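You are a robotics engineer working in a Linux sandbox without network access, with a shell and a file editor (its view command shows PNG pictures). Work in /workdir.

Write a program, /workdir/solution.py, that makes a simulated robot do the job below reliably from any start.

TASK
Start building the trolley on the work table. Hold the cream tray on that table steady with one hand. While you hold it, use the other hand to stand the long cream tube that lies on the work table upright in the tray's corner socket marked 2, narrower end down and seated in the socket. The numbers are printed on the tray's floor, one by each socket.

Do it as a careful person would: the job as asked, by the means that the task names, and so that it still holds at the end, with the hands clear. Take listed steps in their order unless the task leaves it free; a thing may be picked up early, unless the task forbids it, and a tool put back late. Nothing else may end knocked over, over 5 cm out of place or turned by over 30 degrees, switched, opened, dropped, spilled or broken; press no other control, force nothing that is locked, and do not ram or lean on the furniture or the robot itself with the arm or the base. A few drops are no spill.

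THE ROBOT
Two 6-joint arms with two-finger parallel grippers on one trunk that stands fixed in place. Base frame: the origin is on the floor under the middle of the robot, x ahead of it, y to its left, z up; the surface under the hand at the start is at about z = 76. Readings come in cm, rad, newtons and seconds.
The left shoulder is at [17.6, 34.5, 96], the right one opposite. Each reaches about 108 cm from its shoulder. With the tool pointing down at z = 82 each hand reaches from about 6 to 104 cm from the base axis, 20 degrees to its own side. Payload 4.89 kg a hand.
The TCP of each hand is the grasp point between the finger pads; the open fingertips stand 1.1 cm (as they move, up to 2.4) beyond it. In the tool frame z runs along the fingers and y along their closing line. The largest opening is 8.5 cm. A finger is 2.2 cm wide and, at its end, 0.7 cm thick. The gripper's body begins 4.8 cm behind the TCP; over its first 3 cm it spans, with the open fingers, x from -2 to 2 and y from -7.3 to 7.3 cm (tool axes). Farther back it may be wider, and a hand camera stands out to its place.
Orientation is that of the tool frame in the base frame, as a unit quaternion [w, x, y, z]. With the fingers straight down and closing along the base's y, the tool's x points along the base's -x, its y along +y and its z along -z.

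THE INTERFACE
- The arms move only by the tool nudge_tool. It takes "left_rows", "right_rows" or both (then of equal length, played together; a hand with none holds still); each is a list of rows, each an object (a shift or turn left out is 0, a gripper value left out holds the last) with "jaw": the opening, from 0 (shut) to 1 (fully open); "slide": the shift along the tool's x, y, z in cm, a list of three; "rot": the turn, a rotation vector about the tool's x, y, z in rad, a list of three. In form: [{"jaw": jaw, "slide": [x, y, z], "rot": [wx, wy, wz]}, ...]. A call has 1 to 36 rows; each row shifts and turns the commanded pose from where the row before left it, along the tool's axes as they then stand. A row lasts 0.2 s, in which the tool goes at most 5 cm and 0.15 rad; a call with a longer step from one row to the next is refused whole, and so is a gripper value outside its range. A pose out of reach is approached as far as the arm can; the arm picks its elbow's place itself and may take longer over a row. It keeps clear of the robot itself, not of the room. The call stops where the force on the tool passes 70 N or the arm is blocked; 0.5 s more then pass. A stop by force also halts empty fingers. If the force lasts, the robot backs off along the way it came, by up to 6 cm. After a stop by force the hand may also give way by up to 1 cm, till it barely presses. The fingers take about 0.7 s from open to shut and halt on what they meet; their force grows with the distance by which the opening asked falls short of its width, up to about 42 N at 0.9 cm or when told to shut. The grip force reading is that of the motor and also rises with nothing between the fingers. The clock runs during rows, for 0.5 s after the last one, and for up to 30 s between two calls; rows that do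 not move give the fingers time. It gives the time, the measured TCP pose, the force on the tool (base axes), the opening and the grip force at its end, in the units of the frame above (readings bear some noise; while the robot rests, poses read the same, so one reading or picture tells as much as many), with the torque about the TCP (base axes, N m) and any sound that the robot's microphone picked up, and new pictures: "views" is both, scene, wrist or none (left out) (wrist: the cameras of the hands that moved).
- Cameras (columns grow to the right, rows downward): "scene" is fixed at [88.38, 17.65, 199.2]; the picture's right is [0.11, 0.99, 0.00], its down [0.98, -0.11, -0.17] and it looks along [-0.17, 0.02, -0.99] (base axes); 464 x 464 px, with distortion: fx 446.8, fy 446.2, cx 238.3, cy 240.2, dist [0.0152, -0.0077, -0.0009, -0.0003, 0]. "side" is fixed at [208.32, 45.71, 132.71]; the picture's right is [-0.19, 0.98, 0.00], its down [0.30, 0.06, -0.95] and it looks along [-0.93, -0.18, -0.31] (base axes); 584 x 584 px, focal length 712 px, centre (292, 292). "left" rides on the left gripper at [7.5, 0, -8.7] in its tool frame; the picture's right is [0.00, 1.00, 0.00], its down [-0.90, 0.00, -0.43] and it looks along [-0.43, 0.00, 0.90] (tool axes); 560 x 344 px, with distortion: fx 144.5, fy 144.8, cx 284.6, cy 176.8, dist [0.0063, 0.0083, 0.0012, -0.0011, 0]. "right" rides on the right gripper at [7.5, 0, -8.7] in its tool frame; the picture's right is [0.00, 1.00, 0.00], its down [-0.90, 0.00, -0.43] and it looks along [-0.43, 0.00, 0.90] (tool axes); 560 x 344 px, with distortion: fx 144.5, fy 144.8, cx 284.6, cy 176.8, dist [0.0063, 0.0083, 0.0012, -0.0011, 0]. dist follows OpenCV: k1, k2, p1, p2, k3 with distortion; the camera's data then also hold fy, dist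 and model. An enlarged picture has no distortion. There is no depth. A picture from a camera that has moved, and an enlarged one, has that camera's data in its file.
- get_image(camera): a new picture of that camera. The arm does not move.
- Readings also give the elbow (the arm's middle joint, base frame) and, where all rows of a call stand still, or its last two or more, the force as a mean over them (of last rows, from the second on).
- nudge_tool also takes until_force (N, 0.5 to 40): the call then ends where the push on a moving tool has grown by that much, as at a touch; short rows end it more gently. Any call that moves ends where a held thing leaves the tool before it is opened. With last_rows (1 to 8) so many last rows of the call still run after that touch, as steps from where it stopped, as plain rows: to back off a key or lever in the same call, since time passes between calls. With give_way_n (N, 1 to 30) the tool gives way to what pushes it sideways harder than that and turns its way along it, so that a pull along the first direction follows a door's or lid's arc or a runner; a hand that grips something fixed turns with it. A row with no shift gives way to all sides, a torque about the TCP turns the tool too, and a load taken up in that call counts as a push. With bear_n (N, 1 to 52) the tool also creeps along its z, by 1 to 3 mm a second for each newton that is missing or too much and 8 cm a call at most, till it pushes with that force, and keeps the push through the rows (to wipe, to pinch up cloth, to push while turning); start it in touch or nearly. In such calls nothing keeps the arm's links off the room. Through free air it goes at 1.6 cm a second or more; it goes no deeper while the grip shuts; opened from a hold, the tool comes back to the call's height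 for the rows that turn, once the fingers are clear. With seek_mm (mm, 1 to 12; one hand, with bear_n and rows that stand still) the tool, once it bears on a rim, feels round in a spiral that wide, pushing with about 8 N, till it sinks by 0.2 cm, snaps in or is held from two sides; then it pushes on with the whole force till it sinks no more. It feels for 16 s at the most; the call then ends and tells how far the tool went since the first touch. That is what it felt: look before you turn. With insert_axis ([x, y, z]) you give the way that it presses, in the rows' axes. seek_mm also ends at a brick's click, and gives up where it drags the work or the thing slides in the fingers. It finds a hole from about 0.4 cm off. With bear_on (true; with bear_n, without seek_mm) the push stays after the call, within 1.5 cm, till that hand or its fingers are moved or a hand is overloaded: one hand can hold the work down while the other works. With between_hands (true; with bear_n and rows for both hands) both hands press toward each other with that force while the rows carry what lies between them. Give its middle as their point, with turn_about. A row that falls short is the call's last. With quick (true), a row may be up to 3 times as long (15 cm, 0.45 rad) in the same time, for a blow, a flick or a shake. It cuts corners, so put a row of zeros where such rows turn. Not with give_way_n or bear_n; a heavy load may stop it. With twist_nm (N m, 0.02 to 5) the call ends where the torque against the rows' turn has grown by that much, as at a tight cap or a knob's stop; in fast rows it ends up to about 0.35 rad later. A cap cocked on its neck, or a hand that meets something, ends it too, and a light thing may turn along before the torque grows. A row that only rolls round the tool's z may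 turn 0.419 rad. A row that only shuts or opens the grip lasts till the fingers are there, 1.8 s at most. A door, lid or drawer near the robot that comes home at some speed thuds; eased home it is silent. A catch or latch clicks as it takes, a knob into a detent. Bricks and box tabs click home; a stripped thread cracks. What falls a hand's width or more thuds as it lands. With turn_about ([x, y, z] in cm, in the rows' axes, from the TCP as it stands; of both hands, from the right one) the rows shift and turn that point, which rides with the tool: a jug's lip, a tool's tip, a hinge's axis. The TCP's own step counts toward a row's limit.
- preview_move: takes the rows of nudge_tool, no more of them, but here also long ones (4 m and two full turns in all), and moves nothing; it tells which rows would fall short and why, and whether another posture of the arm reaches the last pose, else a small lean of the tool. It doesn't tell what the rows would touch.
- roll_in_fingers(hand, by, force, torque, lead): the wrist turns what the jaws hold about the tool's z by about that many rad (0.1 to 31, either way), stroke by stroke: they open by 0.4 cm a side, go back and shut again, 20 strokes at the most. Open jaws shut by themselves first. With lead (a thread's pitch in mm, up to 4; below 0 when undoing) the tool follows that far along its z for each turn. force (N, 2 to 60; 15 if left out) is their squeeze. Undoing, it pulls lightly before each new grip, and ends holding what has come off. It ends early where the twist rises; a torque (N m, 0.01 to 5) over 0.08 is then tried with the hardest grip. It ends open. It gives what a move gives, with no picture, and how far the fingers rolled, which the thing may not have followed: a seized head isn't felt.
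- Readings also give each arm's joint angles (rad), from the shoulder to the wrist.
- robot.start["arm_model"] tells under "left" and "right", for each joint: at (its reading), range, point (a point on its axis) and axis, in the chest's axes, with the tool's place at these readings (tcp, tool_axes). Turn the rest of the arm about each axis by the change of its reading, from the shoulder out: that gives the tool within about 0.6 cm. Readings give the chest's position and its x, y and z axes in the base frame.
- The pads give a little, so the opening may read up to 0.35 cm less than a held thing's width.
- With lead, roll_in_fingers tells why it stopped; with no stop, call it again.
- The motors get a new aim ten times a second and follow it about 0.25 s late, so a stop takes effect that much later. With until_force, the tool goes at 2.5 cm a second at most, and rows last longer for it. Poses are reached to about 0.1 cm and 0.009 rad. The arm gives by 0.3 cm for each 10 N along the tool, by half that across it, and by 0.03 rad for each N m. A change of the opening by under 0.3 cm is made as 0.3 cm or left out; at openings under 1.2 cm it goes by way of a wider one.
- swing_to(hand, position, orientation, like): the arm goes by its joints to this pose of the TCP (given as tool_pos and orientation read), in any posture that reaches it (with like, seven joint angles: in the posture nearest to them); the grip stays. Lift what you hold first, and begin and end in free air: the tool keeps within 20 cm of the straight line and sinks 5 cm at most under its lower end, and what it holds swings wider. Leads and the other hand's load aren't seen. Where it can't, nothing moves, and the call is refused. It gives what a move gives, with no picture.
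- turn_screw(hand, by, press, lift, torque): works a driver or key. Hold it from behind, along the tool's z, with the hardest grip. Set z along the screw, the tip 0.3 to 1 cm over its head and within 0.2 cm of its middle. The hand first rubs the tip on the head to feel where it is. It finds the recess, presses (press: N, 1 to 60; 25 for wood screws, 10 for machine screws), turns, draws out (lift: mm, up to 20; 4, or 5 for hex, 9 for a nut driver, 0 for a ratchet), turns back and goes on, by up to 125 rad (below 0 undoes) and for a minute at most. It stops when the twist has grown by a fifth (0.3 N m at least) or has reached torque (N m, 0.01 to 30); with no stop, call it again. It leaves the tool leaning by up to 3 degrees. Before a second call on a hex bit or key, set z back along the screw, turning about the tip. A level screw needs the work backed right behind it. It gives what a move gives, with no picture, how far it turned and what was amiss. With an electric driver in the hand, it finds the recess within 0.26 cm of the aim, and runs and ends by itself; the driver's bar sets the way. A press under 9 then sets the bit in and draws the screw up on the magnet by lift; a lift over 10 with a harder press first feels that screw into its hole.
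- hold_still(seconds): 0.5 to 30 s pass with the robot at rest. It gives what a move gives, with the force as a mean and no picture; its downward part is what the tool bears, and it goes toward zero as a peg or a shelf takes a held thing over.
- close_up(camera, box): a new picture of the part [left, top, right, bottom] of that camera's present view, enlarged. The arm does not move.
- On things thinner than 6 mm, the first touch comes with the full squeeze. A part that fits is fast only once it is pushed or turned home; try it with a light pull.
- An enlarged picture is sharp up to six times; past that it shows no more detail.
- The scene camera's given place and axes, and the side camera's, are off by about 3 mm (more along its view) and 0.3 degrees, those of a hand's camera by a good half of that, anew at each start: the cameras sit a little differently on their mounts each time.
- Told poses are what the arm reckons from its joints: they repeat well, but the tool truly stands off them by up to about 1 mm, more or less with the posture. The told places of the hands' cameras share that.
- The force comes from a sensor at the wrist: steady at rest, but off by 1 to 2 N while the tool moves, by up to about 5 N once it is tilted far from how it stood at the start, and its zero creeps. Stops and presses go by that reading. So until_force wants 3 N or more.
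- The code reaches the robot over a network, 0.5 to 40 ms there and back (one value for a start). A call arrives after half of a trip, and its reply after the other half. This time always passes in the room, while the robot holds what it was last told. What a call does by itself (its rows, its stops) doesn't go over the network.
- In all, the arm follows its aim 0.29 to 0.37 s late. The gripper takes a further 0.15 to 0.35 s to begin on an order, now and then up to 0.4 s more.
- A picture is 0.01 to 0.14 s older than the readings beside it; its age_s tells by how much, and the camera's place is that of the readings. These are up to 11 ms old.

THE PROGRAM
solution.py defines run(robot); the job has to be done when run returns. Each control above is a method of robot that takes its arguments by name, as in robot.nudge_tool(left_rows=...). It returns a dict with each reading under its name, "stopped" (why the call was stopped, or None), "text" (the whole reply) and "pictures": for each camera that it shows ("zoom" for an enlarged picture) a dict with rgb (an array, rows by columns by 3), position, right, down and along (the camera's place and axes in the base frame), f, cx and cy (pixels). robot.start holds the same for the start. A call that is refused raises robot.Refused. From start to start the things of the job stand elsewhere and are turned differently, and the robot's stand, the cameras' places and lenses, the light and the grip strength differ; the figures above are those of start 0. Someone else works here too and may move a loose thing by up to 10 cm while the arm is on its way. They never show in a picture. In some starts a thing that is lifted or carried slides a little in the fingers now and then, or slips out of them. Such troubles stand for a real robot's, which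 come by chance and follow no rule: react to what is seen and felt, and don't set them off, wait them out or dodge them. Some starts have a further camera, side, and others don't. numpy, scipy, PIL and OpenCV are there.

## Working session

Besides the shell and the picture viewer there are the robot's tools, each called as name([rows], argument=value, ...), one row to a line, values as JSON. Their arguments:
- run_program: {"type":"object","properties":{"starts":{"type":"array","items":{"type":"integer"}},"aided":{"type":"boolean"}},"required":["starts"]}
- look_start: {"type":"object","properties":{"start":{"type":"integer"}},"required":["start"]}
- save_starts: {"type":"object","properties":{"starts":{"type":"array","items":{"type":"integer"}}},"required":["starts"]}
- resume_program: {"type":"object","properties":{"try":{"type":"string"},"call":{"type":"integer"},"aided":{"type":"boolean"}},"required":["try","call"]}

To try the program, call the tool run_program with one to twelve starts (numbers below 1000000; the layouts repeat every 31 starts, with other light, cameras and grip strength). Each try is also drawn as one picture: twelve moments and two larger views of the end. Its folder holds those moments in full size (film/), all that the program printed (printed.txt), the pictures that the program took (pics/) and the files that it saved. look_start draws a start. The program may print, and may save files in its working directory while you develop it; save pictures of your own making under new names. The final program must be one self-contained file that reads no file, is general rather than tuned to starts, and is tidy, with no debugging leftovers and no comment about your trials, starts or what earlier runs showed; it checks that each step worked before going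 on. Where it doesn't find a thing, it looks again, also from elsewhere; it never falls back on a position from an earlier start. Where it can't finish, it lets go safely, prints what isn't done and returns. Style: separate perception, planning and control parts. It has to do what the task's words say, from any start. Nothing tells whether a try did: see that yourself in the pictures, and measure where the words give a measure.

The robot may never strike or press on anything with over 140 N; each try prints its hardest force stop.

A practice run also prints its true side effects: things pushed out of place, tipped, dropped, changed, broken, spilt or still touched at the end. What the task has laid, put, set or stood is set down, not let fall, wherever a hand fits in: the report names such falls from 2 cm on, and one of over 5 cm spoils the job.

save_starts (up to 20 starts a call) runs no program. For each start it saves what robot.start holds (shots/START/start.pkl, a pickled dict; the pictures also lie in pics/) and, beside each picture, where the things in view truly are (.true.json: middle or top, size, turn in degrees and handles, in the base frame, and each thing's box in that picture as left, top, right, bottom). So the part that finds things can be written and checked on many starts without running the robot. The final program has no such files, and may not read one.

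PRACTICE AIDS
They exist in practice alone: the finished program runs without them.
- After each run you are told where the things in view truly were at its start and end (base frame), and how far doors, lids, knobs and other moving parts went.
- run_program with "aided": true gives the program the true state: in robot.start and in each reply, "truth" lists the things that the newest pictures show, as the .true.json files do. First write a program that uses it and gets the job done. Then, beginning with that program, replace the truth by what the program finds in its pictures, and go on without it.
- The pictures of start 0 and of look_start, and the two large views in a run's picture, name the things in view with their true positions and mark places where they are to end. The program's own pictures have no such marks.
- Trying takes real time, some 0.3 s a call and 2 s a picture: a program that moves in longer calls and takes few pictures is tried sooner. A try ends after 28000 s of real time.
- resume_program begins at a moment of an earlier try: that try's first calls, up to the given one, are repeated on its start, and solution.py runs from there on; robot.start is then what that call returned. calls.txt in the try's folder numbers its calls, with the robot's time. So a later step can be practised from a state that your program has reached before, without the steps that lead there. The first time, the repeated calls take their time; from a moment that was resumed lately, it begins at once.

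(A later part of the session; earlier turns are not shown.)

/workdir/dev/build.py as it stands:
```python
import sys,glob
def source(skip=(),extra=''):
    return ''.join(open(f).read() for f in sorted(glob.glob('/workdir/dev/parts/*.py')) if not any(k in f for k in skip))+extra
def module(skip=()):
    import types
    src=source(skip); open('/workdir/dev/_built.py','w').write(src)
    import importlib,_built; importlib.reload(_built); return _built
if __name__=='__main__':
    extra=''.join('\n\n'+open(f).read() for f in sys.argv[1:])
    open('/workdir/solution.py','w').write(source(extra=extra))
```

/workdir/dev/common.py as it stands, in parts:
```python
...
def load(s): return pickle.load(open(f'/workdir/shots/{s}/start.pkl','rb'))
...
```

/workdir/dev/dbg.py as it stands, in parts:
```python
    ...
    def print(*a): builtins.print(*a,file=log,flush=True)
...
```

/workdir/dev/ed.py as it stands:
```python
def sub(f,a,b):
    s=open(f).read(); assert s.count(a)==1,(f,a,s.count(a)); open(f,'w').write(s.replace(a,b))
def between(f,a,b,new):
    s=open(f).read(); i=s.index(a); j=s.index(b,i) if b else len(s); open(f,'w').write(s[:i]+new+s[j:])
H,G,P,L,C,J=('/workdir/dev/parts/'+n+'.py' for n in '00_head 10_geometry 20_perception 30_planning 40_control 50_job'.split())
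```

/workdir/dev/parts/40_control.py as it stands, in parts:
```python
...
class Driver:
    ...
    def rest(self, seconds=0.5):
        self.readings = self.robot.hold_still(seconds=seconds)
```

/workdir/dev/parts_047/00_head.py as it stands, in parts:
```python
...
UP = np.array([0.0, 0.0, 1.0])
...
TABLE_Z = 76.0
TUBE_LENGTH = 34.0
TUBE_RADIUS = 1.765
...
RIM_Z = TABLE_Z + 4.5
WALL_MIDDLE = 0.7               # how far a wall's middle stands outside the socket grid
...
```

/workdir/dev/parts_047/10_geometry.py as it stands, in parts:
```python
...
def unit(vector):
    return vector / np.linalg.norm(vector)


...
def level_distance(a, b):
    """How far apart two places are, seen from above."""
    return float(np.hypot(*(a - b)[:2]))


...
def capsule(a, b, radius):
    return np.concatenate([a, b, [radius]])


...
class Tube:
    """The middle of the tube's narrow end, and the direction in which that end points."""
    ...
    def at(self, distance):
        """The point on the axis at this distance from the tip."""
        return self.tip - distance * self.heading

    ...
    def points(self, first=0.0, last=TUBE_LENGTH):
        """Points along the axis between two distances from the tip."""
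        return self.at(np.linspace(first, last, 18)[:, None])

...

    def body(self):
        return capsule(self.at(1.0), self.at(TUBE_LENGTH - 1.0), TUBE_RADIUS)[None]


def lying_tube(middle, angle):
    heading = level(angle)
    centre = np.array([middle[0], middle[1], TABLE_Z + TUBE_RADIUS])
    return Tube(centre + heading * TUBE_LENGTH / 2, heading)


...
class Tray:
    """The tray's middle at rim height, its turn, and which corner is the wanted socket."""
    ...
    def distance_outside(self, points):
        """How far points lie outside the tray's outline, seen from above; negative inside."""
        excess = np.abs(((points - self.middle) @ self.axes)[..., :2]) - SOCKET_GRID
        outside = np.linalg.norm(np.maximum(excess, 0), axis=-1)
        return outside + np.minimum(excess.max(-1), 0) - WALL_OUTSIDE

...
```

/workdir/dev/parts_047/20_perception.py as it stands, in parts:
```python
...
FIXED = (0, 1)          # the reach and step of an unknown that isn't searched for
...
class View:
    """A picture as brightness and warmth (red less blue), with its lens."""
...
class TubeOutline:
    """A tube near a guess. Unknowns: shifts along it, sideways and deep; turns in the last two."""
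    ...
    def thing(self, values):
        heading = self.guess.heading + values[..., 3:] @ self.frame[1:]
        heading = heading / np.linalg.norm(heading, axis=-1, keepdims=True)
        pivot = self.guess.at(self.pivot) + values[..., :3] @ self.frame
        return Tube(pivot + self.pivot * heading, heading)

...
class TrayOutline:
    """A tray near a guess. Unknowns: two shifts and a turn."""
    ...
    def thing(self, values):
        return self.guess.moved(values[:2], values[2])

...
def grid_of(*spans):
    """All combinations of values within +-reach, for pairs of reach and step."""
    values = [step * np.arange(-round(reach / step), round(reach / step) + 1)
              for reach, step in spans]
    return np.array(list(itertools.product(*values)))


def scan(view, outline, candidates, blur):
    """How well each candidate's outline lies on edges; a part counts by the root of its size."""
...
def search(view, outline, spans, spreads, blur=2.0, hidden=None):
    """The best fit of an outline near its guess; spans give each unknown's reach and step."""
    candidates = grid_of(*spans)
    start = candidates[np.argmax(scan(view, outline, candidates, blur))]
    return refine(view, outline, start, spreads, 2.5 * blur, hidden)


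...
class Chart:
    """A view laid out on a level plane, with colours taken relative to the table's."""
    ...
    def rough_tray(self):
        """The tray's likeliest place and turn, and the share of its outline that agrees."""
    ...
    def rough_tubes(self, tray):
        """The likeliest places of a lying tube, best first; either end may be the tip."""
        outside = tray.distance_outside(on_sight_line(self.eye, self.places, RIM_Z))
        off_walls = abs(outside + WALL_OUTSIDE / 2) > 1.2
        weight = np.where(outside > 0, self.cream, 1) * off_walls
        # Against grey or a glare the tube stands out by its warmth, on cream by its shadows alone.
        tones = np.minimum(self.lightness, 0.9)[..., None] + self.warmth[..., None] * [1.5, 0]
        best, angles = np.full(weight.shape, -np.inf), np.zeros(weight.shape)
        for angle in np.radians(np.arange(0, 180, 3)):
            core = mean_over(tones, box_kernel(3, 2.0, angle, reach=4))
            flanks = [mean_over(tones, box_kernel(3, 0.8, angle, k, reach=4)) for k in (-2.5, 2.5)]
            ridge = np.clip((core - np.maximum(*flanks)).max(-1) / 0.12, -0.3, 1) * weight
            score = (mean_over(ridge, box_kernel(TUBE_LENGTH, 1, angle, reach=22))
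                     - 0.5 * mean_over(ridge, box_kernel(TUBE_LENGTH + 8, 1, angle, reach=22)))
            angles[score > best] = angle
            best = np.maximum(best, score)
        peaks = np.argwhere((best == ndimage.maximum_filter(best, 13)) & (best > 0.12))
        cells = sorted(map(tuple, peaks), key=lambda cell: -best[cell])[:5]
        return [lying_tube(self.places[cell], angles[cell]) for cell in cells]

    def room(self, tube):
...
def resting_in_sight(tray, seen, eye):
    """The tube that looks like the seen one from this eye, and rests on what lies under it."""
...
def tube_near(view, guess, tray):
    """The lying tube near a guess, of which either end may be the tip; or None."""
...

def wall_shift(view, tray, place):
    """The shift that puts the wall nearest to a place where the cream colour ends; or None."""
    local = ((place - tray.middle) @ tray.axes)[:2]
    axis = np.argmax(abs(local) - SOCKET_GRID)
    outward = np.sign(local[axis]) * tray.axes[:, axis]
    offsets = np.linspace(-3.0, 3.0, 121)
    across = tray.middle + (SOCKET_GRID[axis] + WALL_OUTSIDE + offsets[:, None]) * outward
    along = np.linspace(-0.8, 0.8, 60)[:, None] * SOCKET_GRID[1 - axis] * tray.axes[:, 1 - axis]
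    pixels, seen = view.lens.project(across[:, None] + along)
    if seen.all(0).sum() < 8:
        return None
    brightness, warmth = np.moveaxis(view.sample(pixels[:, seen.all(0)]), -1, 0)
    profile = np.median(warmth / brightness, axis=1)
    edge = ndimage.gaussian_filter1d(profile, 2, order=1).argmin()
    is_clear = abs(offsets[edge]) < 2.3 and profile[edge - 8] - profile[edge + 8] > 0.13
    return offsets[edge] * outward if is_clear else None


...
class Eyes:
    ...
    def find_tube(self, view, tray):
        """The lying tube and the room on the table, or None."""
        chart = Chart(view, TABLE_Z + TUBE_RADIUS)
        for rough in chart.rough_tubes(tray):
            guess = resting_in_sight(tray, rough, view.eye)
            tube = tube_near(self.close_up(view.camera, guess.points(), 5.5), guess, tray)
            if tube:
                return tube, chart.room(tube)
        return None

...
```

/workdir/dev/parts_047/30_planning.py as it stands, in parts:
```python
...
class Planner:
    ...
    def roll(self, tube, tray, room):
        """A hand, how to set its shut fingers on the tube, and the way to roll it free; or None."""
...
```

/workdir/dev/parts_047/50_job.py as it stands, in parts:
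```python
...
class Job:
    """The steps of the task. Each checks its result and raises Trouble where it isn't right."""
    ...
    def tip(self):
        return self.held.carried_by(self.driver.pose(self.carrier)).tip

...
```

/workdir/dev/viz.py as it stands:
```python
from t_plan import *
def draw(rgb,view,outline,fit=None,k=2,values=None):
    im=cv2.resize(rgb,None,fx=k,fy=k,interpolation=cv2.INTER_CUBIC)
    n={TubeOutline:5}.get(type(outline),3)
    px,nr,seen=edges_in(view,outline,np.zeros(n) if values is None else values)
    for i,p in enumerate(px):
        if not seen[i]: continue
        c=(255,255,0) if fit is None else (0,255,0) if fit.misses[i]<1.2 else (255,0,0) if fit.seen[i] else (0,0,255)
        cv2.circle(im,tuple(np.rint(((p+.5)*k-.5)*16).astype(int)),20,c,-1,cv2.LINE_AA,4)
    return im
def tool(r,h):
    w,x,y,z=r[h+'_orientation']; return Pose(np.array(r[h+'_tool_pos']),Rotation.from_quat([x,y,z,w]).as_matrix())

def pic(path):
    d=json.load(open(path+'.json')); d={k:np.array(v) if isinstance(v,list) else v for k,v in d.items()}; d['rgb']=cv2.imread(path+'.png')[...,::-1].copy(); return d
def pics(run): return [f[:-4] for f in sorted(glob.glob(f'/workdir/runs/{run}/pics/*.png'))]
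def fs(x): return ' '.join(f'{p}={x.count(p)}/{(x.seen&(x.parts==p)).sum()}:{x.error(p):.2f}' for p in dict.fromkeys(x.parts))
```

View /workdir/dev/v_wall.png

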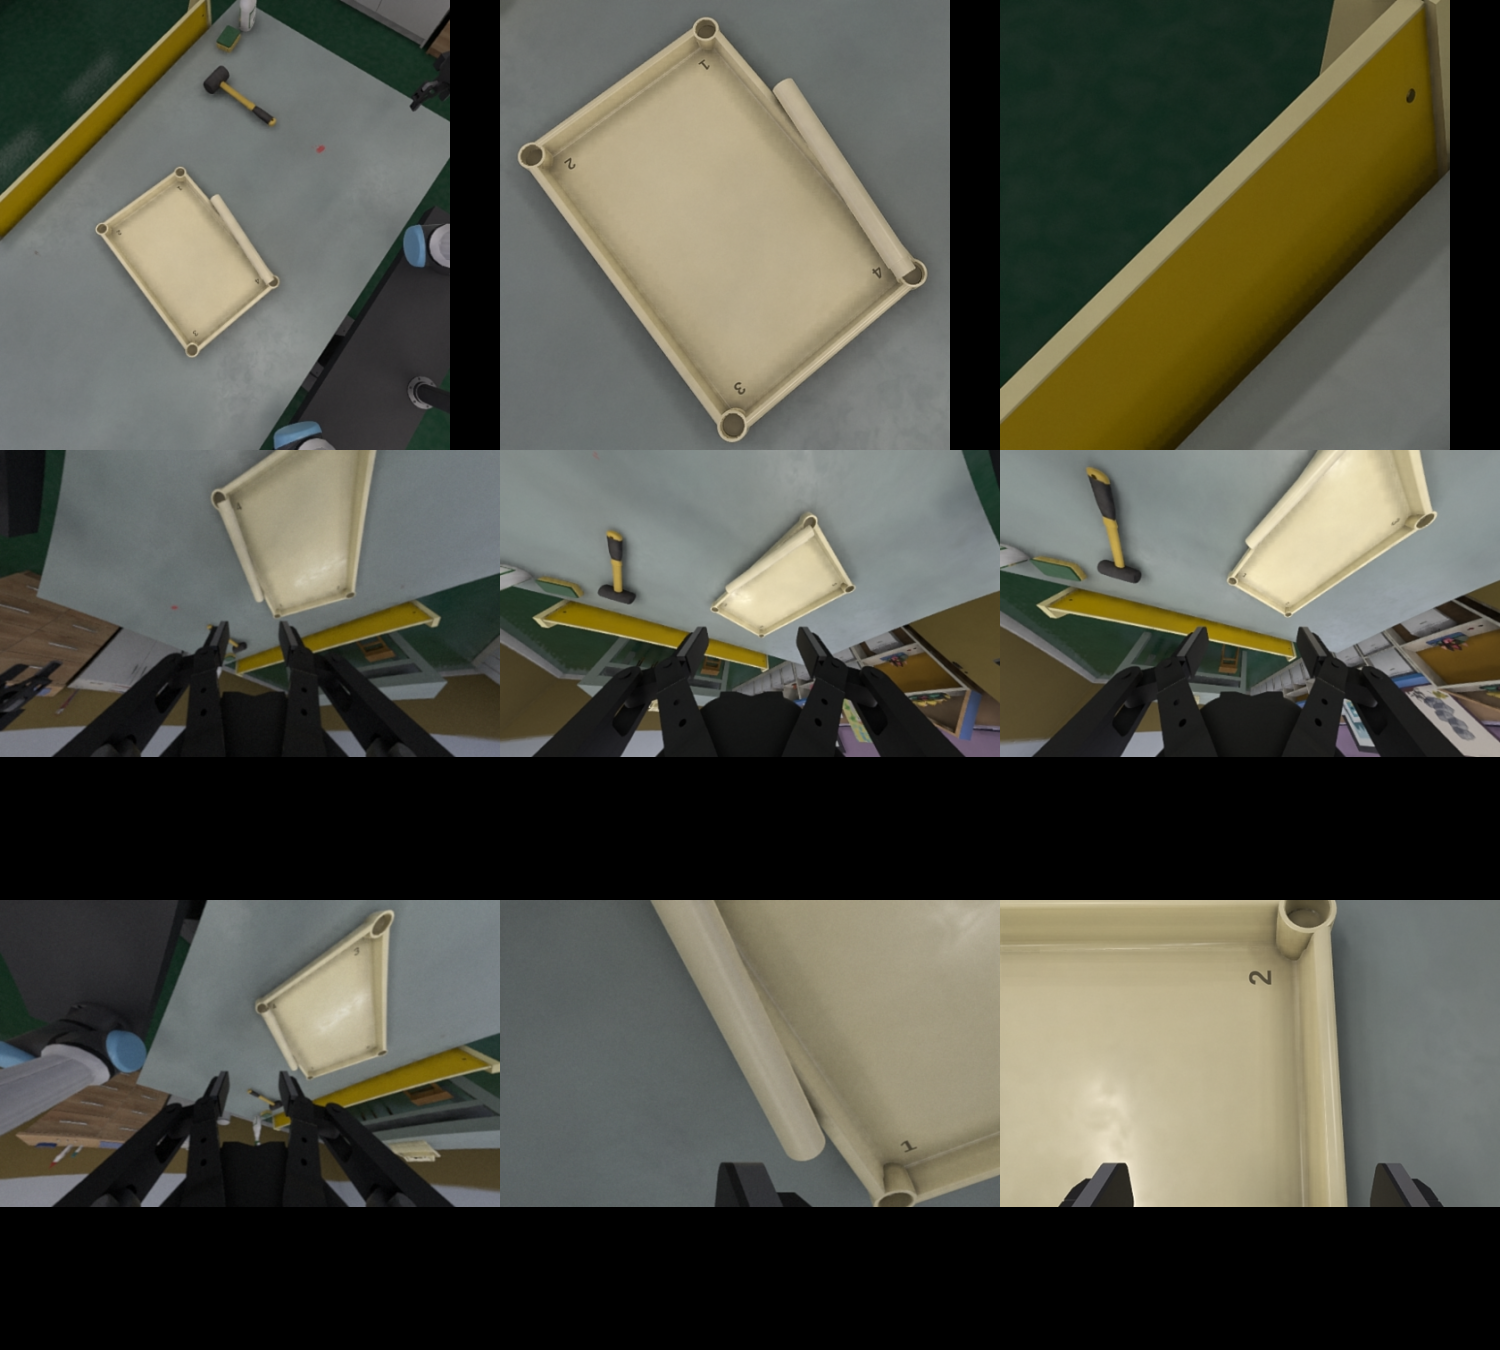

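```bash
cd /workdir/dev; cat > t_top.py <<'E'
from viz import *
def tubes_on_walls(view, tray, blur):
    for a, b in zip(tray.corners, np.roll(tray.corners, 1, axis=0)):
        heading = unit(a - b)
        middle = (a + b) / 2 + WALL_MIDDLE * np.cross(heading, UP) + TUBE_RADIUS * UP
        outline = TubeOutline(Tube(middle + heading * TUBE_LENGTH / 2, heading), UP)
        candidates = grid_of((np.linalg.norm(a-b)/2, 0.4), (0.9, 0.3), FIXED, (0.2, 0.025), FIXED)
        sc=scan(view, outline, candidates, blur)
        yield sc.max(), outline.thing(candidates[np.argmax(sc)])
R='/workdir/runs/048_start14963/pics/'
tray=Tray(np.array([73.8,10.7,RIM_Z]),np.radians(77))
zoom=View(pic(R+'071_zoom'),'scene')
tray=search(zoom, TrayOutline(tray), [(1.2, 0.2), (1.2, 0.2), (0.035, 0.007)],[1, 1, 0.03]).thing
print(tray)
for name,blur in (('070_scene',1.0),('071_zoom',2.0),('079_scene',1.0),('139_scene',1.0)):
    v=View(pic(R+name),'scene'); t0=time.time()
    for sc,r in tubes_on_walls(v,tray,blur):
        g=resting_in_sight(tray,r,v.eye); t=tube_near(zoom,g,tray)
        print(name,round(sc,1),r.middle.round(1),r.heading.round(2),g.middle.round(1),g.heading.round(2),t and (t.middle.round(1),t.heading.round(2)))
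    print(time.time()-t0)
E
python t_top.py
```

```text
Tray(middle=array([73.9298778, 10.8079343, 80.5      ]), yaw=np.float64(1.3367729383785407), wanted=0)
070_scene 13.1 [98.1  5.1 82.3] [0.23 0.97 0.  ] [98.1  5.  82.1] [0.23 0.97 0.  ] None
070_scene 14.2 [85.1 24.9 82.3] [-0.97  0.23  0.  ] [86.3 25.1 82.1] [-0.97  0.23  0.  ] None
070_scene 15.1 [49.8 16.6 82.3] [-0.23 -0.97  0.  ] [49.8 16.6 82.1] [-0.23 -0.97  0.  ] None
070_scene 21.2 [62.4 -4.7 82.3] [ 0.94 -0.35  0.  ] [62.4 -4.8 82.1] [ 0.94 -0.35  0.  ] (array([62.4, -4.7, 82.1]), array([-0.94,  0.35,  0.  ]))
7.600363492965698
071_zoom 13.1 [98.1  5.1 82.3] [0.23 0.97 0.  ] [98.1  5.  82.1] [0.23 0.97 0.  ] None
071_zoom 13.0 [85.9 24.7 82.3] [-0.97  0.23  0.  ] [86.3 24.9 82.1] [-0.97  0.25  0.  ] None
071_zoom 15.8 [49.5 16.6 82.3] [-0.23 -0.97  0.  ] [49.5 16.6 82.1] [-0.23 -0.97  0.  ] None
071_zoom 21.5 [62.4 -4.7 82.3] [ 0.94 -0.35  0.  ] [62.4 -4.8 82.1] [ 0.94 -0.35  0.  ] (array([62.4, -4.7, 82.1]), array([-0.94,  0.35,  0.  ]))
7.69516658782959
079_scene 13.1 [98.1  5.1 82.3] [0.23 0.97 0.  ] [98.1  5.  82.1] [0.23 0.97 0.  ] None
079_scene 14.2 [85.1 24.9 82.3] [-0.97  0.23  0.  ] [86.3 25.1 82.1] [-0.97  0.23  0.  ] None
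079_scene 15.2 [49.8 16.6 82.3] [-0.23 -0.97  0.  ] [49.8 16.6 82.1] [-0.23 -0.97  0.  ] None
079_scene 21.2 [62.4 -4.7 82.3] [ 0.94 -0.35  0.  ] [62.4 -4.8 82.1] [ 0.94 -0.35  0.  ] (array([62.4, -4.7, 82.1]), array([-0.94,  0.35,  0.  ]))
7.467229843139648
139_scene 13.2 [98.1  5.1 82.3] [0.23 0.97 0.  ] [98.1  5.  82.1] [0.23 0.97 0.  ] None
139_scene 14.2 [85.1 24.9 82.3] [-0.97  0.23  0.  ] [86.3 25.1 82.1] [-0.97  0.23  0.  ] None
139_scene 15.1 [49.8 16.6 82.3] [-0.23 -0.97  0.  ] [49.8 16.6 82.1] [-0.23 -0.97  0.  ] None
139_scene 21.2 [62.4 -4.7 82.3] [ 0.94 -0.35  0.  ] [62.4 -4.8 82.1] [ 0.94 -0.35  0.  ] (array([62.4, -4.7, 82.1]), array([-0.94,  0.35,  0.  ]))
7.314547061920166
```

```bash
cd /workdir/dev; python - <<'E'
from ed import *
sub(P,'''def wall_shift(view, tray, place):''','''def tube_on_wall(view, tray):
    """The likeliest place of a tube that lies along a wall's top; either end may be the tip."""
    options = []
    for a, b in zip(tray.corners, np.roll(tray.corners, 1, axis=0)):
        heading, reach = unit(a - b), level_distance(a, b) / 2
        middle = (a + b) / 2 + WALL_MIDDLE * np.cross(heading, UP) + TUBE_RADIUS * UP
        outline = TubeOutline(Tube(middle + heading * TUBE_LENGTH / 2, heading), UP)
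        candidates = grid_of((reach, 0.5), (0.9, 0.3), FIXED, (0.2, 0.025), FIXED)
        scores = scan(view, outline, candidates, 1.0)
        options.append((scores.max(), outline.thing(candidates[scores.argmax()])))
    return max(options, key=lambda option: option[0])[1]


def likely_tubes(view, chart, tray):
    """Rough places of the lying tube: clear of the tray's walls or across them, then along one."""
    yield from chart.rough_tubes(tray)
    yield tube_on_wall(view, tray)


def wall_shift(view, tray, place):''')
sub(P,'''        for rough in chart.rough_tubes(tray):
            guess''','''        for rough in likely_tubes(view, chart, tray):
            guess''')
E
awk 'length>100' parts/*.py
cat > t_top2.py <<'E'
from viz import *
R='/workdir/runs/048_start14963/pics/'
tray=Tray(np.array([73.93,10.81,RIM_Z]),1.3368)
zoom=View(pic(R+'071_zoom'),'scene')
for name in '070_scene 087_left 096_right 106_left 122_left 131_right 172_left'.split():
    v=View(pic(R+name),name[4:]); r=tube_on_wall(v,tray); print(name,r.middle.round(1),r.heading.round(2),flush=True)
# empty walls: the tray close-ups of the last runs
import re
for run in sorted(glob.glob('/workdir/runs/04[678]_*')):
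    P_=pics(run.split('/')[-1]); sc=[p for p in P_[4:] if p.endswith('scene')][0]; zm=P_[P_.index(sc)+1]
    v=View(pic(sc),'scene'); z=View(pic(zm),'scene')
    rough,_=Chart(v,RIM_Z-1).rough_tray()
    T=search(z, TrayOutline(rough), [(1.2, 0.2), (1.2, 0.2), (0.035, 0.007)],[1, 1, 0.03]).thing
    t=tube_near(z,resting_in_sight(T,tube_on_wall(v,T),v.eye),T)
    print(run.split('/')[-1],t and t.middle.round(1),flush=True)
E
timeout 570 python t_top2.py
```

```text
070_scene [62.5 -4.8 82.3] [ 0.94 -0.35  0.  ]
087_left [62.5 -4.8 82.3] [ 0.94 -0.35  0.  ]
096_right [62.5 -4.8 82.3] [ 0.94 -0.35  0.  ]
106_left [61.  -4.4 82.3] [ 0.94 -0.35  0.  ]
122_left [62.6 -4.5 82.3] [ 0.94 -0.35  0.  ]
131_right [62.5 -4.8 82.3] [ 0.94 -0.35  0.  ]
172_left [61.  -4.4 82.3] [ 0.94 -0.35  0.  ]
046_start237 None
046_start238 None
046_start239 None
046_start240 None
046_start241 None
046_start242 None
046_start243 None
046_start244 None
046_start245 None
046_start246 None
046_start247 None
046_start248 None
047_start1009 None
047_start133720 None
047_start20417 None
047_start208853 None
047_start35562 None
047_start391274 None
047_start444031 None
047_start587196 None
047_start672340 None
047_start71808 None
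047_start809915 None
047_start953628 None
048_start118477 None
048_start14963 None
048_start246190 None
048_start2750 None
048_start315806 None
048_start428735 None
048_start561349 None
048_start59021 None
048_start639902 None
048_start745518 None
048_start888164 None
048_start972453 None
```

```bash
cd /workdir/dev; cat dbg2.py; grep -l resume *.py; cat common.py; ls /workdir/shots | head -3; ls /workdir/runs | tail -50 | tr '\n' ' '
```

```text
_ph=Job.press_home
def _p(self,mouth):
    h=self.carrier; self.eyes.is_seated(h,mouth); print('SEAT',6,round(mouth[2]-self.tip()[2],2))
    for F in (10,13,16,19):
        self.driver.straight(h,self.driver.pose(h).shifted(-2.4*UP),0.06,until_force=F)
        self.eyes.is_seated(h,mouth); print('SEAT',F,round(mouth[2]-self.tip()[2],2))
    r=_ph(self,mouth); print('SEAT',22,round(mouth[2]-self.tip()[2],2)); return r
Job.press_home=_p
import pickle, json, glob, os, numpy as np, cv2
def load(s): return pickle.load(open(f'/workdir/shots/{s}/start.pkl','rb'))
def truth(s):
    out={}
    for f in sorted(glob.glob(f'/workdir/shots/{s}/pics/*.true.json')):
        for t in json.load(open(f))['things']: out.setdefault(t['name'],t)
    return out
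def starts(): return sorted(int(os.path.basename(p)) for p in glob.glob('/workdir/shots/*'))
def save(name,rgb): cv2.imwrite(f'/workdir/out/{name}.png',rgb[...,::-1])
def grid(ims,n):
    h=max(i.shape[0] for i in ims); w=max(i.shape[1] for i in ims)
    m=(len(ims)+n-1)//n
    o=np.zeros((m*h,n*w,3),np.uint8)
    for k,i in enumerate(ims): o[k//n*h:k//n*h+i.shape[0],k%n*w:k%n*w+i.shape[1]]=i
    return o
0
1
10
037_start227 037_start229 037_start230 037_start233 037_start234 037_start5 038_start230 039_start230 040_start230 041_start230 042_start230 043_start230 044_start230 045_start230 046_start237 046_start238 046_start239 046_start240 046_start241 046_start242 046_start243 046_start244 046_start245 046_start246 046_start247 046_start248 047_start1009 047_start133720 047_start20417 047_start208853 047_start35562 047_start391274 047_start444031 047_start587196 047_start672340 047_start71808 047_start809915 047_start953628 048_start118477 048_start14963 048_start246190 048_start2750 048_start315806 048_start428735 048_start561349 048_start59021 048_start639902 048_start745518 048_start888164 048_start972453 
```

save_starts(starts=[14963])

```text
shots/14963: start.pkl, pics/000_scene.true.json, pics/000_right.true.json, pics/000_left.true.json, pics/000_side.true.json
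```

```bash
cd /workdir/dev; cat > mkresume.py <<'E'
import sys,numpy as np
from common import load
d=load(int(sys.argv[1]))
def plain(x):
    if isinstance(x,dict): return {k:(list(v.shape) if k=='rgb' else plain(v)) for k,v in x.items() if k!='text'}
    if isinstance(x,np.ndarray): return x.tolist()
    if isinstance(x,(list,tuple)): return [plain(v) for v in x]
    if isinstance(x,np.generic): return x.item()
    return x
open('exp_resume.py','w').write(f'''_START={plain(d)!r}
for _p in _START['pictures'].values(): _p['rgb']=np.zeros(_p['rgb'],np.uint8)
class _R:
    def __init__(s,r): s._r=r; s.start=_START
    def __getattr__(s,n): return getattr(s._r,n)
def run(robot):
    job=Job(_R(robot)); job.driver.rest()
    print(job.run() or 'The tube stands seated')
''')
E
python mkresume.py 14963; python build.py dbg.py exp_resume.py; wc -c exp_resume.py
```

```text
3708 exp_resume.py
```

resume_program(try="048_start14963", call=53)

```text
start 14963: the program ran to its end; ended at 196 s after 42 calls; force stops 0; side effects: none; picture: runs/050_start14963/film.png
truly, at the start (base frame, cm): base tray middle [73.8, 10.7, 78.3], turned 77.0 degrees; trolley post middle [50.2, -30.1, 77.7], turned -124.0 degrees; base tray socket number 2 top [101.9, 21.0, 78.5], turned 77.0 degrees
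truly, at the end (base frame, cm): base tray middle [73.7, 10.5, 78.3], turned 77.0 degrees; trolley post middle [101.7, 20.9, 95.5], turned 4.0 degrees; base tray socket number 2 top [101.7, 20.9, 78.5], turned 77.0 degrees
```

```bash
cd /workdir/runs; cut -c1-190 050_start14963/log.txt | head -60
```

```text
withdraw 
survey 
  # pic 1 scene f=328
    # pic 2 scene f=732
    refine -> Fit(Tray([73.93 10.81],76.6,s=[102.07  21.06]) ring=61/80:0.84 wall=70/128:0.99)
  find_tray -> Tray([73.93 10.81],76.6,s=[102.07  21.06])
    # pic 3 scene f=1962
    refine -> Fit(Tube([140.83 -44.87  77.78],[ 0.002  1.    -0.   ]) body=44/87:1.02 spigot=6/12:1.24 collar=6/6:0.04 tip=2/11:1.74 butt=0/4:2.00)
    refine -> Fit(Tube([140.82 -47.1   77.79],[ 0.004  1.    -0.002]) body=44/84:0.97 spigot=3/12:1.69 collar=6/6:0.03 tip=1/11:1.84 butt=1/1:0.22)
    refine -> Fit(Tube([140.74 -78.97  77.78],[-0.003 -1.    -0.001]) body=47/87:0.98 spigot=6/6:0.50 collar=6/12:1.04 tip=0/4:2.00 butt=1/11:1.82)
    # pic 4 scene f=1513
    refine -> Fit(Tube([141.08  34.73  77.77],[0.002 1.    0.   ]) body=50/87:0.94 spigot=5/6:0.85 collar=8/12:0.68 tip=0/5:2.00 butt=2/11:1.69)
    refine -> Fit(Tube([141.08  34.73  77.77],[0.002 1.    0.   ]) body=49/87:0.95 spigot=5/6:0.86 collar=8/12:0.68 tip=0/5:2.00 butt=2/11:1.69)
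    refine -> Fit(Tube([141.01   0.69  77.75],[-0.002 -1.    -0.001]) body=47/87:0.93 spigot=2/12:1.76 collar=6/6:0.01 tip=3/11:1.52 butt=1/5:1.61)
    # pic 5 scene f=1844
    refine -> Fit(Tube([140.87 -38.91  77.78],[0.002 1.    0.   ]) body=47/88:0.98 spigot=6/12:1.18 collar=8/12:0.91 tip=2/11:1.72 butt=1/11:1.81)
    refine -> Fit(Tube([140.87 -43.3   77.76],[0.002 1.    0.001]) body=50/88:0.93 spigot=6/12:1.29 collar=6/8:0.56 tip=1/11:1.82 butt=0/6:2.00)
    refine -> Fit(Tube([140.79 -75.03  77.76],[-0.002 -1.    -0.001]) body=47/88:0.98 spigot=6/12:1.21 collar=6/12:1.00 tip=0/11:2.00 butt=1/11:1.80)
    # pic 6 scene f=1844
    refine -> Fit(Tube([140.86 -38.75  77.79],[0.002 1.    0.001]) body=48/88:0.97 spigot=6/12:1.19 collar=6/12:1.04 tip=0/11:2.00 butt=2/11:1.72)
    refine -> Fit(Tube([140.85 -43.25  77.78],[0.002 1.    0.001]) body=47/88:0.99 spigot=6/12:1.22 collar=6/8:0.56 tip=0/11:2.00 butt=0/7:2.00)
    refine -> Fit(Tube([140.8  -75.2   77.74],[-0.002 -1.    -0.001]) body=46/88:0.99 spigot=7/12:1.12 collar=7/12:0.88 tip=0/11:2.00 butt=1/11:1.82)
    # pic 7 scene f=1822
    refine -> Fit(Tube([140.88 -38.42  77.78],[0.001 1.    0.001]) body=45/88:1.01 spigot=6/12:1.28 collar=7/12:0.88 tip=0/11:2.00 butt=1/11:1.82)
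    refine -> Fit(Tube([140.88 -43.04  77.78],[0.002 1.    0.002]) body=46/88:0.99 spigot=0/12:2.00 collar=6/8:0.53 tip=1/11:1.82 butt=0/6:2.00)
    refine -> Fit(Tube([140.83 -75.27  77.73],[-0.002 -1.    -0.001]) body=46/88:0.99 spigot=2/12:1.71 collar=6/12:0.99 tip=0/11:2.00 butt=0/11:2.00)
    # pic 8 scene f=1258
    refine -> Fit(Tube([ 78.35 -10.54  82.52],[ 0.937 -0.35   0.006]) body=86/88:0.20 spigot=0/12:1.98 collar=2/12:1.78 tip=11/11:0.15 butt=11/11:0.31)
    refine -> Fit(Tube([ 78.34 -10.52  82.59],[ 0.937 -0.35   0.009]) body=86/88:0.20 spigot=0/12:1.98 collar=1/12:1.83 tip=11/11:0.07 butt=11/11:0.27)
    refine -> Fit(Tube([ 78.31 -10.48  82.79],[ 0.938 -0.346  0.03 ]) body=86/88:0.21 spigot=0/12:1.97 collar=1/12:1.76 tip=11/11:0.04 butt=11/11:0.22)
    refine -> Fit(Tube([46.49  1.37 82.17],[-0.936  0.351 -0.005]) body=86/88:0.14 spigot=11/12:0.31 collar=12/12:0.09 tip=11/11:0.17 butt=11/11:0.09)
    refine -> Fit(Tube([46.44  1.29 81.63],[-0.937  0.348 -0.026]) body=86/88:0.14 spigot=11/12:0.35 collar=12/12:0.13 tip=11/11:0.19 butt=11/11:0.15)
    refine -> Fit(Tube([46.49  1.36 82.15],[-0.936  0.351 -0.005]) body=86/88:0.13 spigot=11/12:0.31 collar=12/12:0.09 tip=11/11:0.18 butt=11/11:0.10)
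    refine -> Fit(Tube([ 78.34 -10.53  82.57],[ 0.937 -0.35   0.006]) body=86/88:0.20 spigot=0/12:1.98 collar=2/12:1.80 tip=11/11:0.08 butt=11/11:0.27)
  find_tube -> (Tube([46.53  1.33 82.06],[-0.936  0.352  0.   ]), Room)
  withdraw 
stand Roles(left,-5,0.52) Grip(12.0,30,1,8.5)
  take left Grip(12.0,30,1,8.5)
    | t=124.8 left n=3 [41.36, 61.99, 107.95] F=[0.5, 0.0, -0.2] w=8.51 g=0.1 
    | t=129.8 left n=22 [58.05, -2.79, 91.9] F=[-1.0, -1.1, -1.0] w=8.51 g=0.1 
      # pic 9 left f=408
      refine -> Fit(Tube([46.15  1.42 82.09],[-0.938  0.346  0.006]) body=21/26:0.60 spigot=12/12:0.14 collar=0/0:2.00 tip=4/11:1.45 butt=0/0:2.00)
    tube_under -> Tube([46.15  1.42 82.06],[-0.938  0.346  0.   ])
    | t=133.3 left n=11 [57.4, -2.76, 86.61] F=[-0.7, -1.5, -0.7] w=8.51 g=0.1 
      # pic 10 left f=310
      refine -> Fit(Tube([46.46  1.33 82.05],[-0.938  0.346  0.001]) body=17/22:0.60 spigot=12/12:0.16 collar=0/0:2.00 tip=7/11:0.88 butt=0/0:2.00)
    tube_under -> Tube([46.46  1.33 82.06],[-0.938  0.346  0.   ])
    | t=136.2 left n=8 [57.73, -2.8, 83.12] F=[-1.4, -1.4, -1.1] w=8.51 g=0.0 
      # pic 11 left f=245
      refine -> Fit(Tube([46.46  1.32 82.02],[-0.938  0.345 -0.   ]) body=21/24:0.46 spigot=12/12:0.19 collar=0/0:2.00 tip=10/11:0.29 butt=0/0:2.00)
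    tube_under -> Tube([46.46  1.32 82.06],[-0.938  0.345  0.   ])
    | t=138.4 left n=3 [57.75, -2.82, 83.04] F=[-0.8, -1.4, -0.8] w=3.46 g=21.7 
    | t=140.3 left n=7 [57.77, -2.85, 92.04] F=[-1.3, -1.1, -1.9] w=3.46 g=21.9 
  measure_held 
      # pic 12 left f=277
      refine -> Fit(Tube([46.46  1.37 91.01],[-0.936  0.351  0.019]) body=24/24:0.18 spigot=12/12:0.11 collar=0/0:2.00 tip=11/11:0.25 butt=0/0:2.00)
      refine -> Fit(Tube([46.52  1.35 91.05],[-0.937  0.349  0.006]) body=24/24:0.44 spigot=12/12:0.07 collar=0/0:2.00 tip=11/11:0.24 butt=0/0:2.00)
    tube_in -> Tube([9.91 0.04 6.86],[0.869 0.003 0.495])
  | t=143.9 left n=12 [79.58, 16.23, 88.71] F=[-1.5, -1.0, -0.8] w=3.46 g=21.8 
  | t=147.8 left n=16 [72.93, 16.9, 95.54] F=[4.8, 1.9, 0.4] w=3.46 g=21.9 
```

View /workdir/runs/050_start14963/film.png

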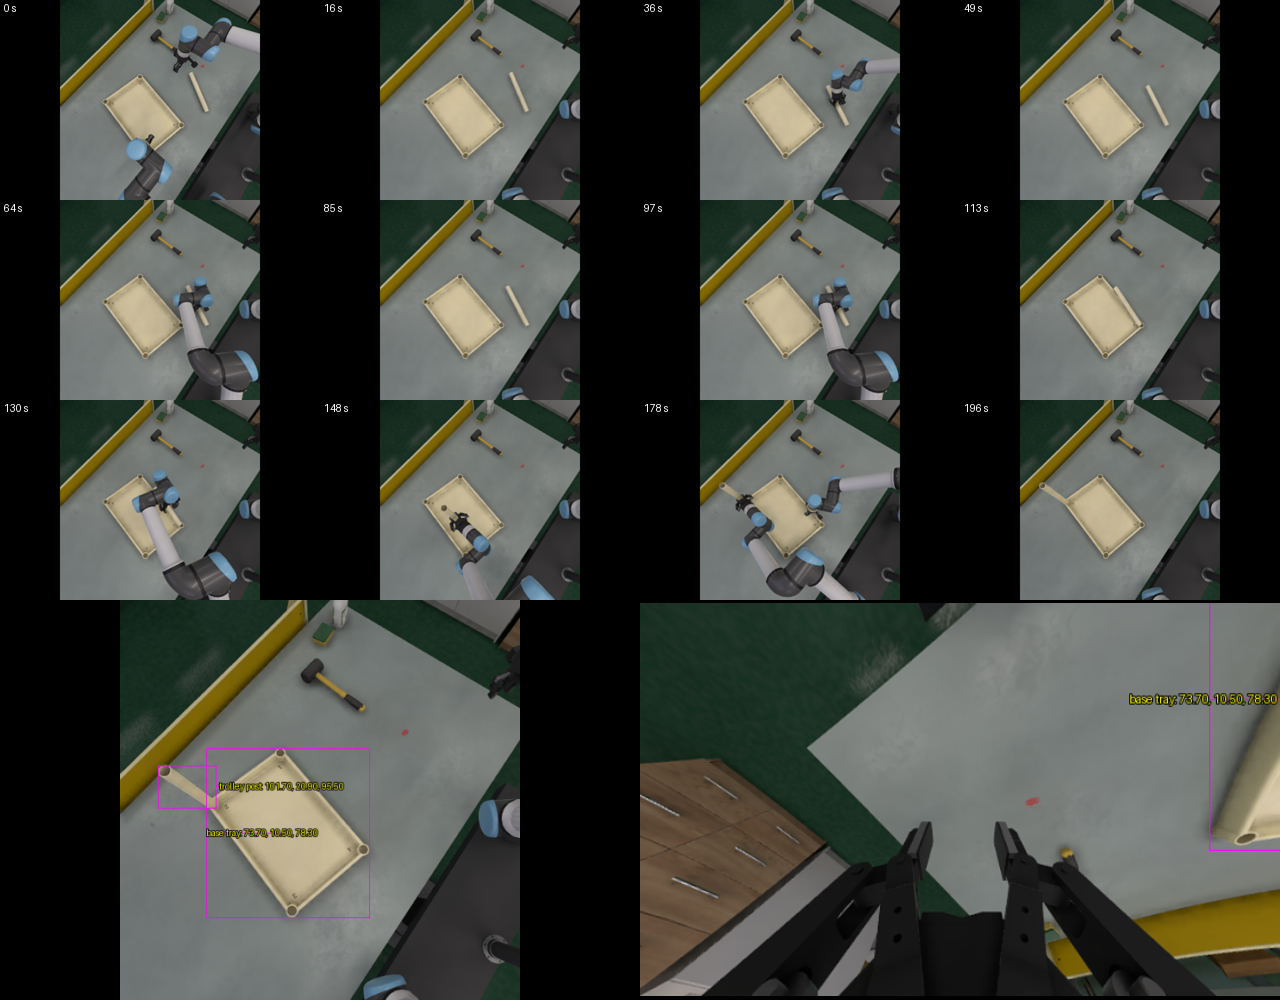

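```bash
cd /workdir/dev; cp parts/20_perception.py /tmp/old_P.py; python - <<'E'
from ed import *
sub(P,'''        cells = sorted(map(tuple, peaks), key=lambda cell: -best[cell])[:5]
        return [lying_tube(self.places[cell], angles[cell]) for cell in cells]
''','''        tubes = []
        for cell in sorted(map(tuple, peaks), key=lambda cell: -best[cell]):
            tube = lying_tube(self.places[cell], angles[cell])
            if not any(tube.is_in_line_with(better) for better in tubes):
                tubes.append(tube)
        return tubes[:5]
''')
sub(P,'''        """The likeliest places of a lying tube, best first; either end may be the tip."""''',
'''        """The likeliest places of a lying tube, one to a line; either end may be the tip."""''')
sub(G,'''    def body(self):
        return capsule(self.at(1.0)''','''    def is_in_line_with(self, other):
        return np.linalg.norm(np.cross(self.points() - other.tip, other.heading), axis=1).max() < 4

    def body(self):
        return capsule(self.at(1.0)''')
E
awk 'length>100' parts/*.py
cat > t_rank.py <<'E'
from viz import *
import re,sys
cases=[]
for f in sorted(glob.glob('/workdir/runs/0[2-4]*/log.txt')):
    run=f.split('/')[3]
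    if int(run[:3])<25 or 37<int(run[:3])<46: continue
    view=None
    for l in open(f):
        m=re.match(r'  # pic (\d+) (\w+)',l)
        if m: view=(int(m[1]),m[2])
        m=re.match(r'  find_tray -> Tray\(\[\s*(\S+)\s+(\S+)\s*\],([-\d.]+)',l)
        if m: tray=Tray(np.array([float(m[1]),float(m[2]),RIM_Z]),np.radians(float(m[3])))
        m=re.match(r'  find_tube -> \(Tube\(\[(.*?)\],\[(.*?)\]',l)
        if m: cases.append((run,view,tray,Tube(*(np.array(x.split(),float) for x in m.groups()))))
near=[c for c in cases if c[2].distance_outside(c[3].points()).min()<3]; far=[c for c in cases if c not in near][::8]
print(len(cases),len(near),len(far),flush=True)
new=Tube.is_in_line_with
for run,(n,cam),tray,tube in (near+far)[int(sys.argv[1])::2]:
    p=pics(run); k=sum('000_' in x.split('/')[-1][:4] for x in p)
    v=View(pic(p[n+k-1]),cam); ch=Chart(v,TABLE_Z+TUBE_RADIUS); out=[]
    for fn in (lambda a,b:False,new):
        Tube.is_in_line_with=fn
        d=[(resting_in_sight(tray,r,v.eye).middle-tube.middle,r) for r in ch.rough_tubes(tray)]
        ok=[i for i,(x,r) in enumerate(d) if abs(x@tube.heading)<7 and np.linalg.norm(np.cross(x,tube.heading)[2])<2 and abs(r.heading@tube.heading)>0.95]
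        out.append(ok[0] if ok else None)
    if out!=[0,0]: print(run,n,cam,round(tray.distance_outside(tube.middle),1),out,flush=True)
print('done')
E
python -c "import build;build.module()"; (OMP_NUM_THREADS=1 timeout 560 python t_rank.py 0 > /tmp/r0 2>&1 &  sleep 3; OMP_NUM_THREADS=1 timeout 560 python t_rank.py 1 > /tmp/r1 2>&1; wait); cat /tmp/r0 /tmp/r1
```

```text
401 88 40
033_start221 26 left -17.0 [1, 1]
035_start3 36 left -9.0 [2, 1]
done
401 88 40
035_start3 24 left -9.0 [2, 1]
done
```

```bash
cd /workdir/dev; python build.py; cp -r parts parts_051; cp ../solution.py final_051.py; diff final_047.py ../solution.py; awk 'length>100' ../solution.py; md5sum ../solution.py
```

```text
178a179,181
>     def is_in_line_with(self, other):
>         return np.linalg.norm(np.cross(self.points() - other.tip, other.heading), axis=1).max() < 4
> 
608c611
<         """The likeliest places of a lying tube, best first; either end may be the tip."""
---
>         """The likeliest places of a lying tube, one to a line; either end may be the tip."""
624,625c627,632
<         cells = sorted(map(tuple, peaks), key=lambda cell: -best[cell])[:5]
<         return [lying_tube(self.places[cell], angles[cell]) for cell in cells]
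---
>         tubes = []
>         for cell in sorted(map(tuple, peaks), key=lambda cell: -best[cell]):
>             tube = lying_tube(self.places[cell], angles[cell])
>             if not any(tube.is_in_line_with(better) for better in tubes):
>                 tubes.append(tube)
>         return tubes[:5]
739a747,765
> def tube_on_wall(view, tray):
>     """The likeliest place of a tube that lies along a wall's top; either end may be the tip."""
>     options = []
>     for a, b in zip(tray.corners, np.roll(tray.corners, 1, axis=0)):
>         heading, reach = unit(a - b), level_distance(a, b) / 2
>         middle = (a + b) / 2 + WALL_MIDDLE * np.cross(heading, UP) + TUBE_RADIUS * UP
>         outline = TubeOutline(Tube(middle + heading * TUBE_LENGTH / 2, heading), UP)
>         candidates = grid_of((reach, 0.5), (0.9, 0.3), FIXED, (0.2, 0.025), FIXED)
>         scores = scan(view, outline, candidates, 1.0)
>         options.append((scores.max(), outline.thing(candidates[scores.argmax()])))
>     return max(options, key=lambda option: option[0])[1]
> 
> 
> def likely_tubes(view, chart, tray):
>     """Rough places of the lying tube: clear of the tray's walls or across them, then along one."""
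>     yield from chart.rough_tubes(tray)
>     yield tube_on_wall(view, tray)
> 
> 
828c854
<         for rough in chart.rough_tubes(tray):
---
>         for rough in likely_tubes(view, chart, tray):
36e2caf5d424983c3025c36a47f93e6d  ../solution.py
```

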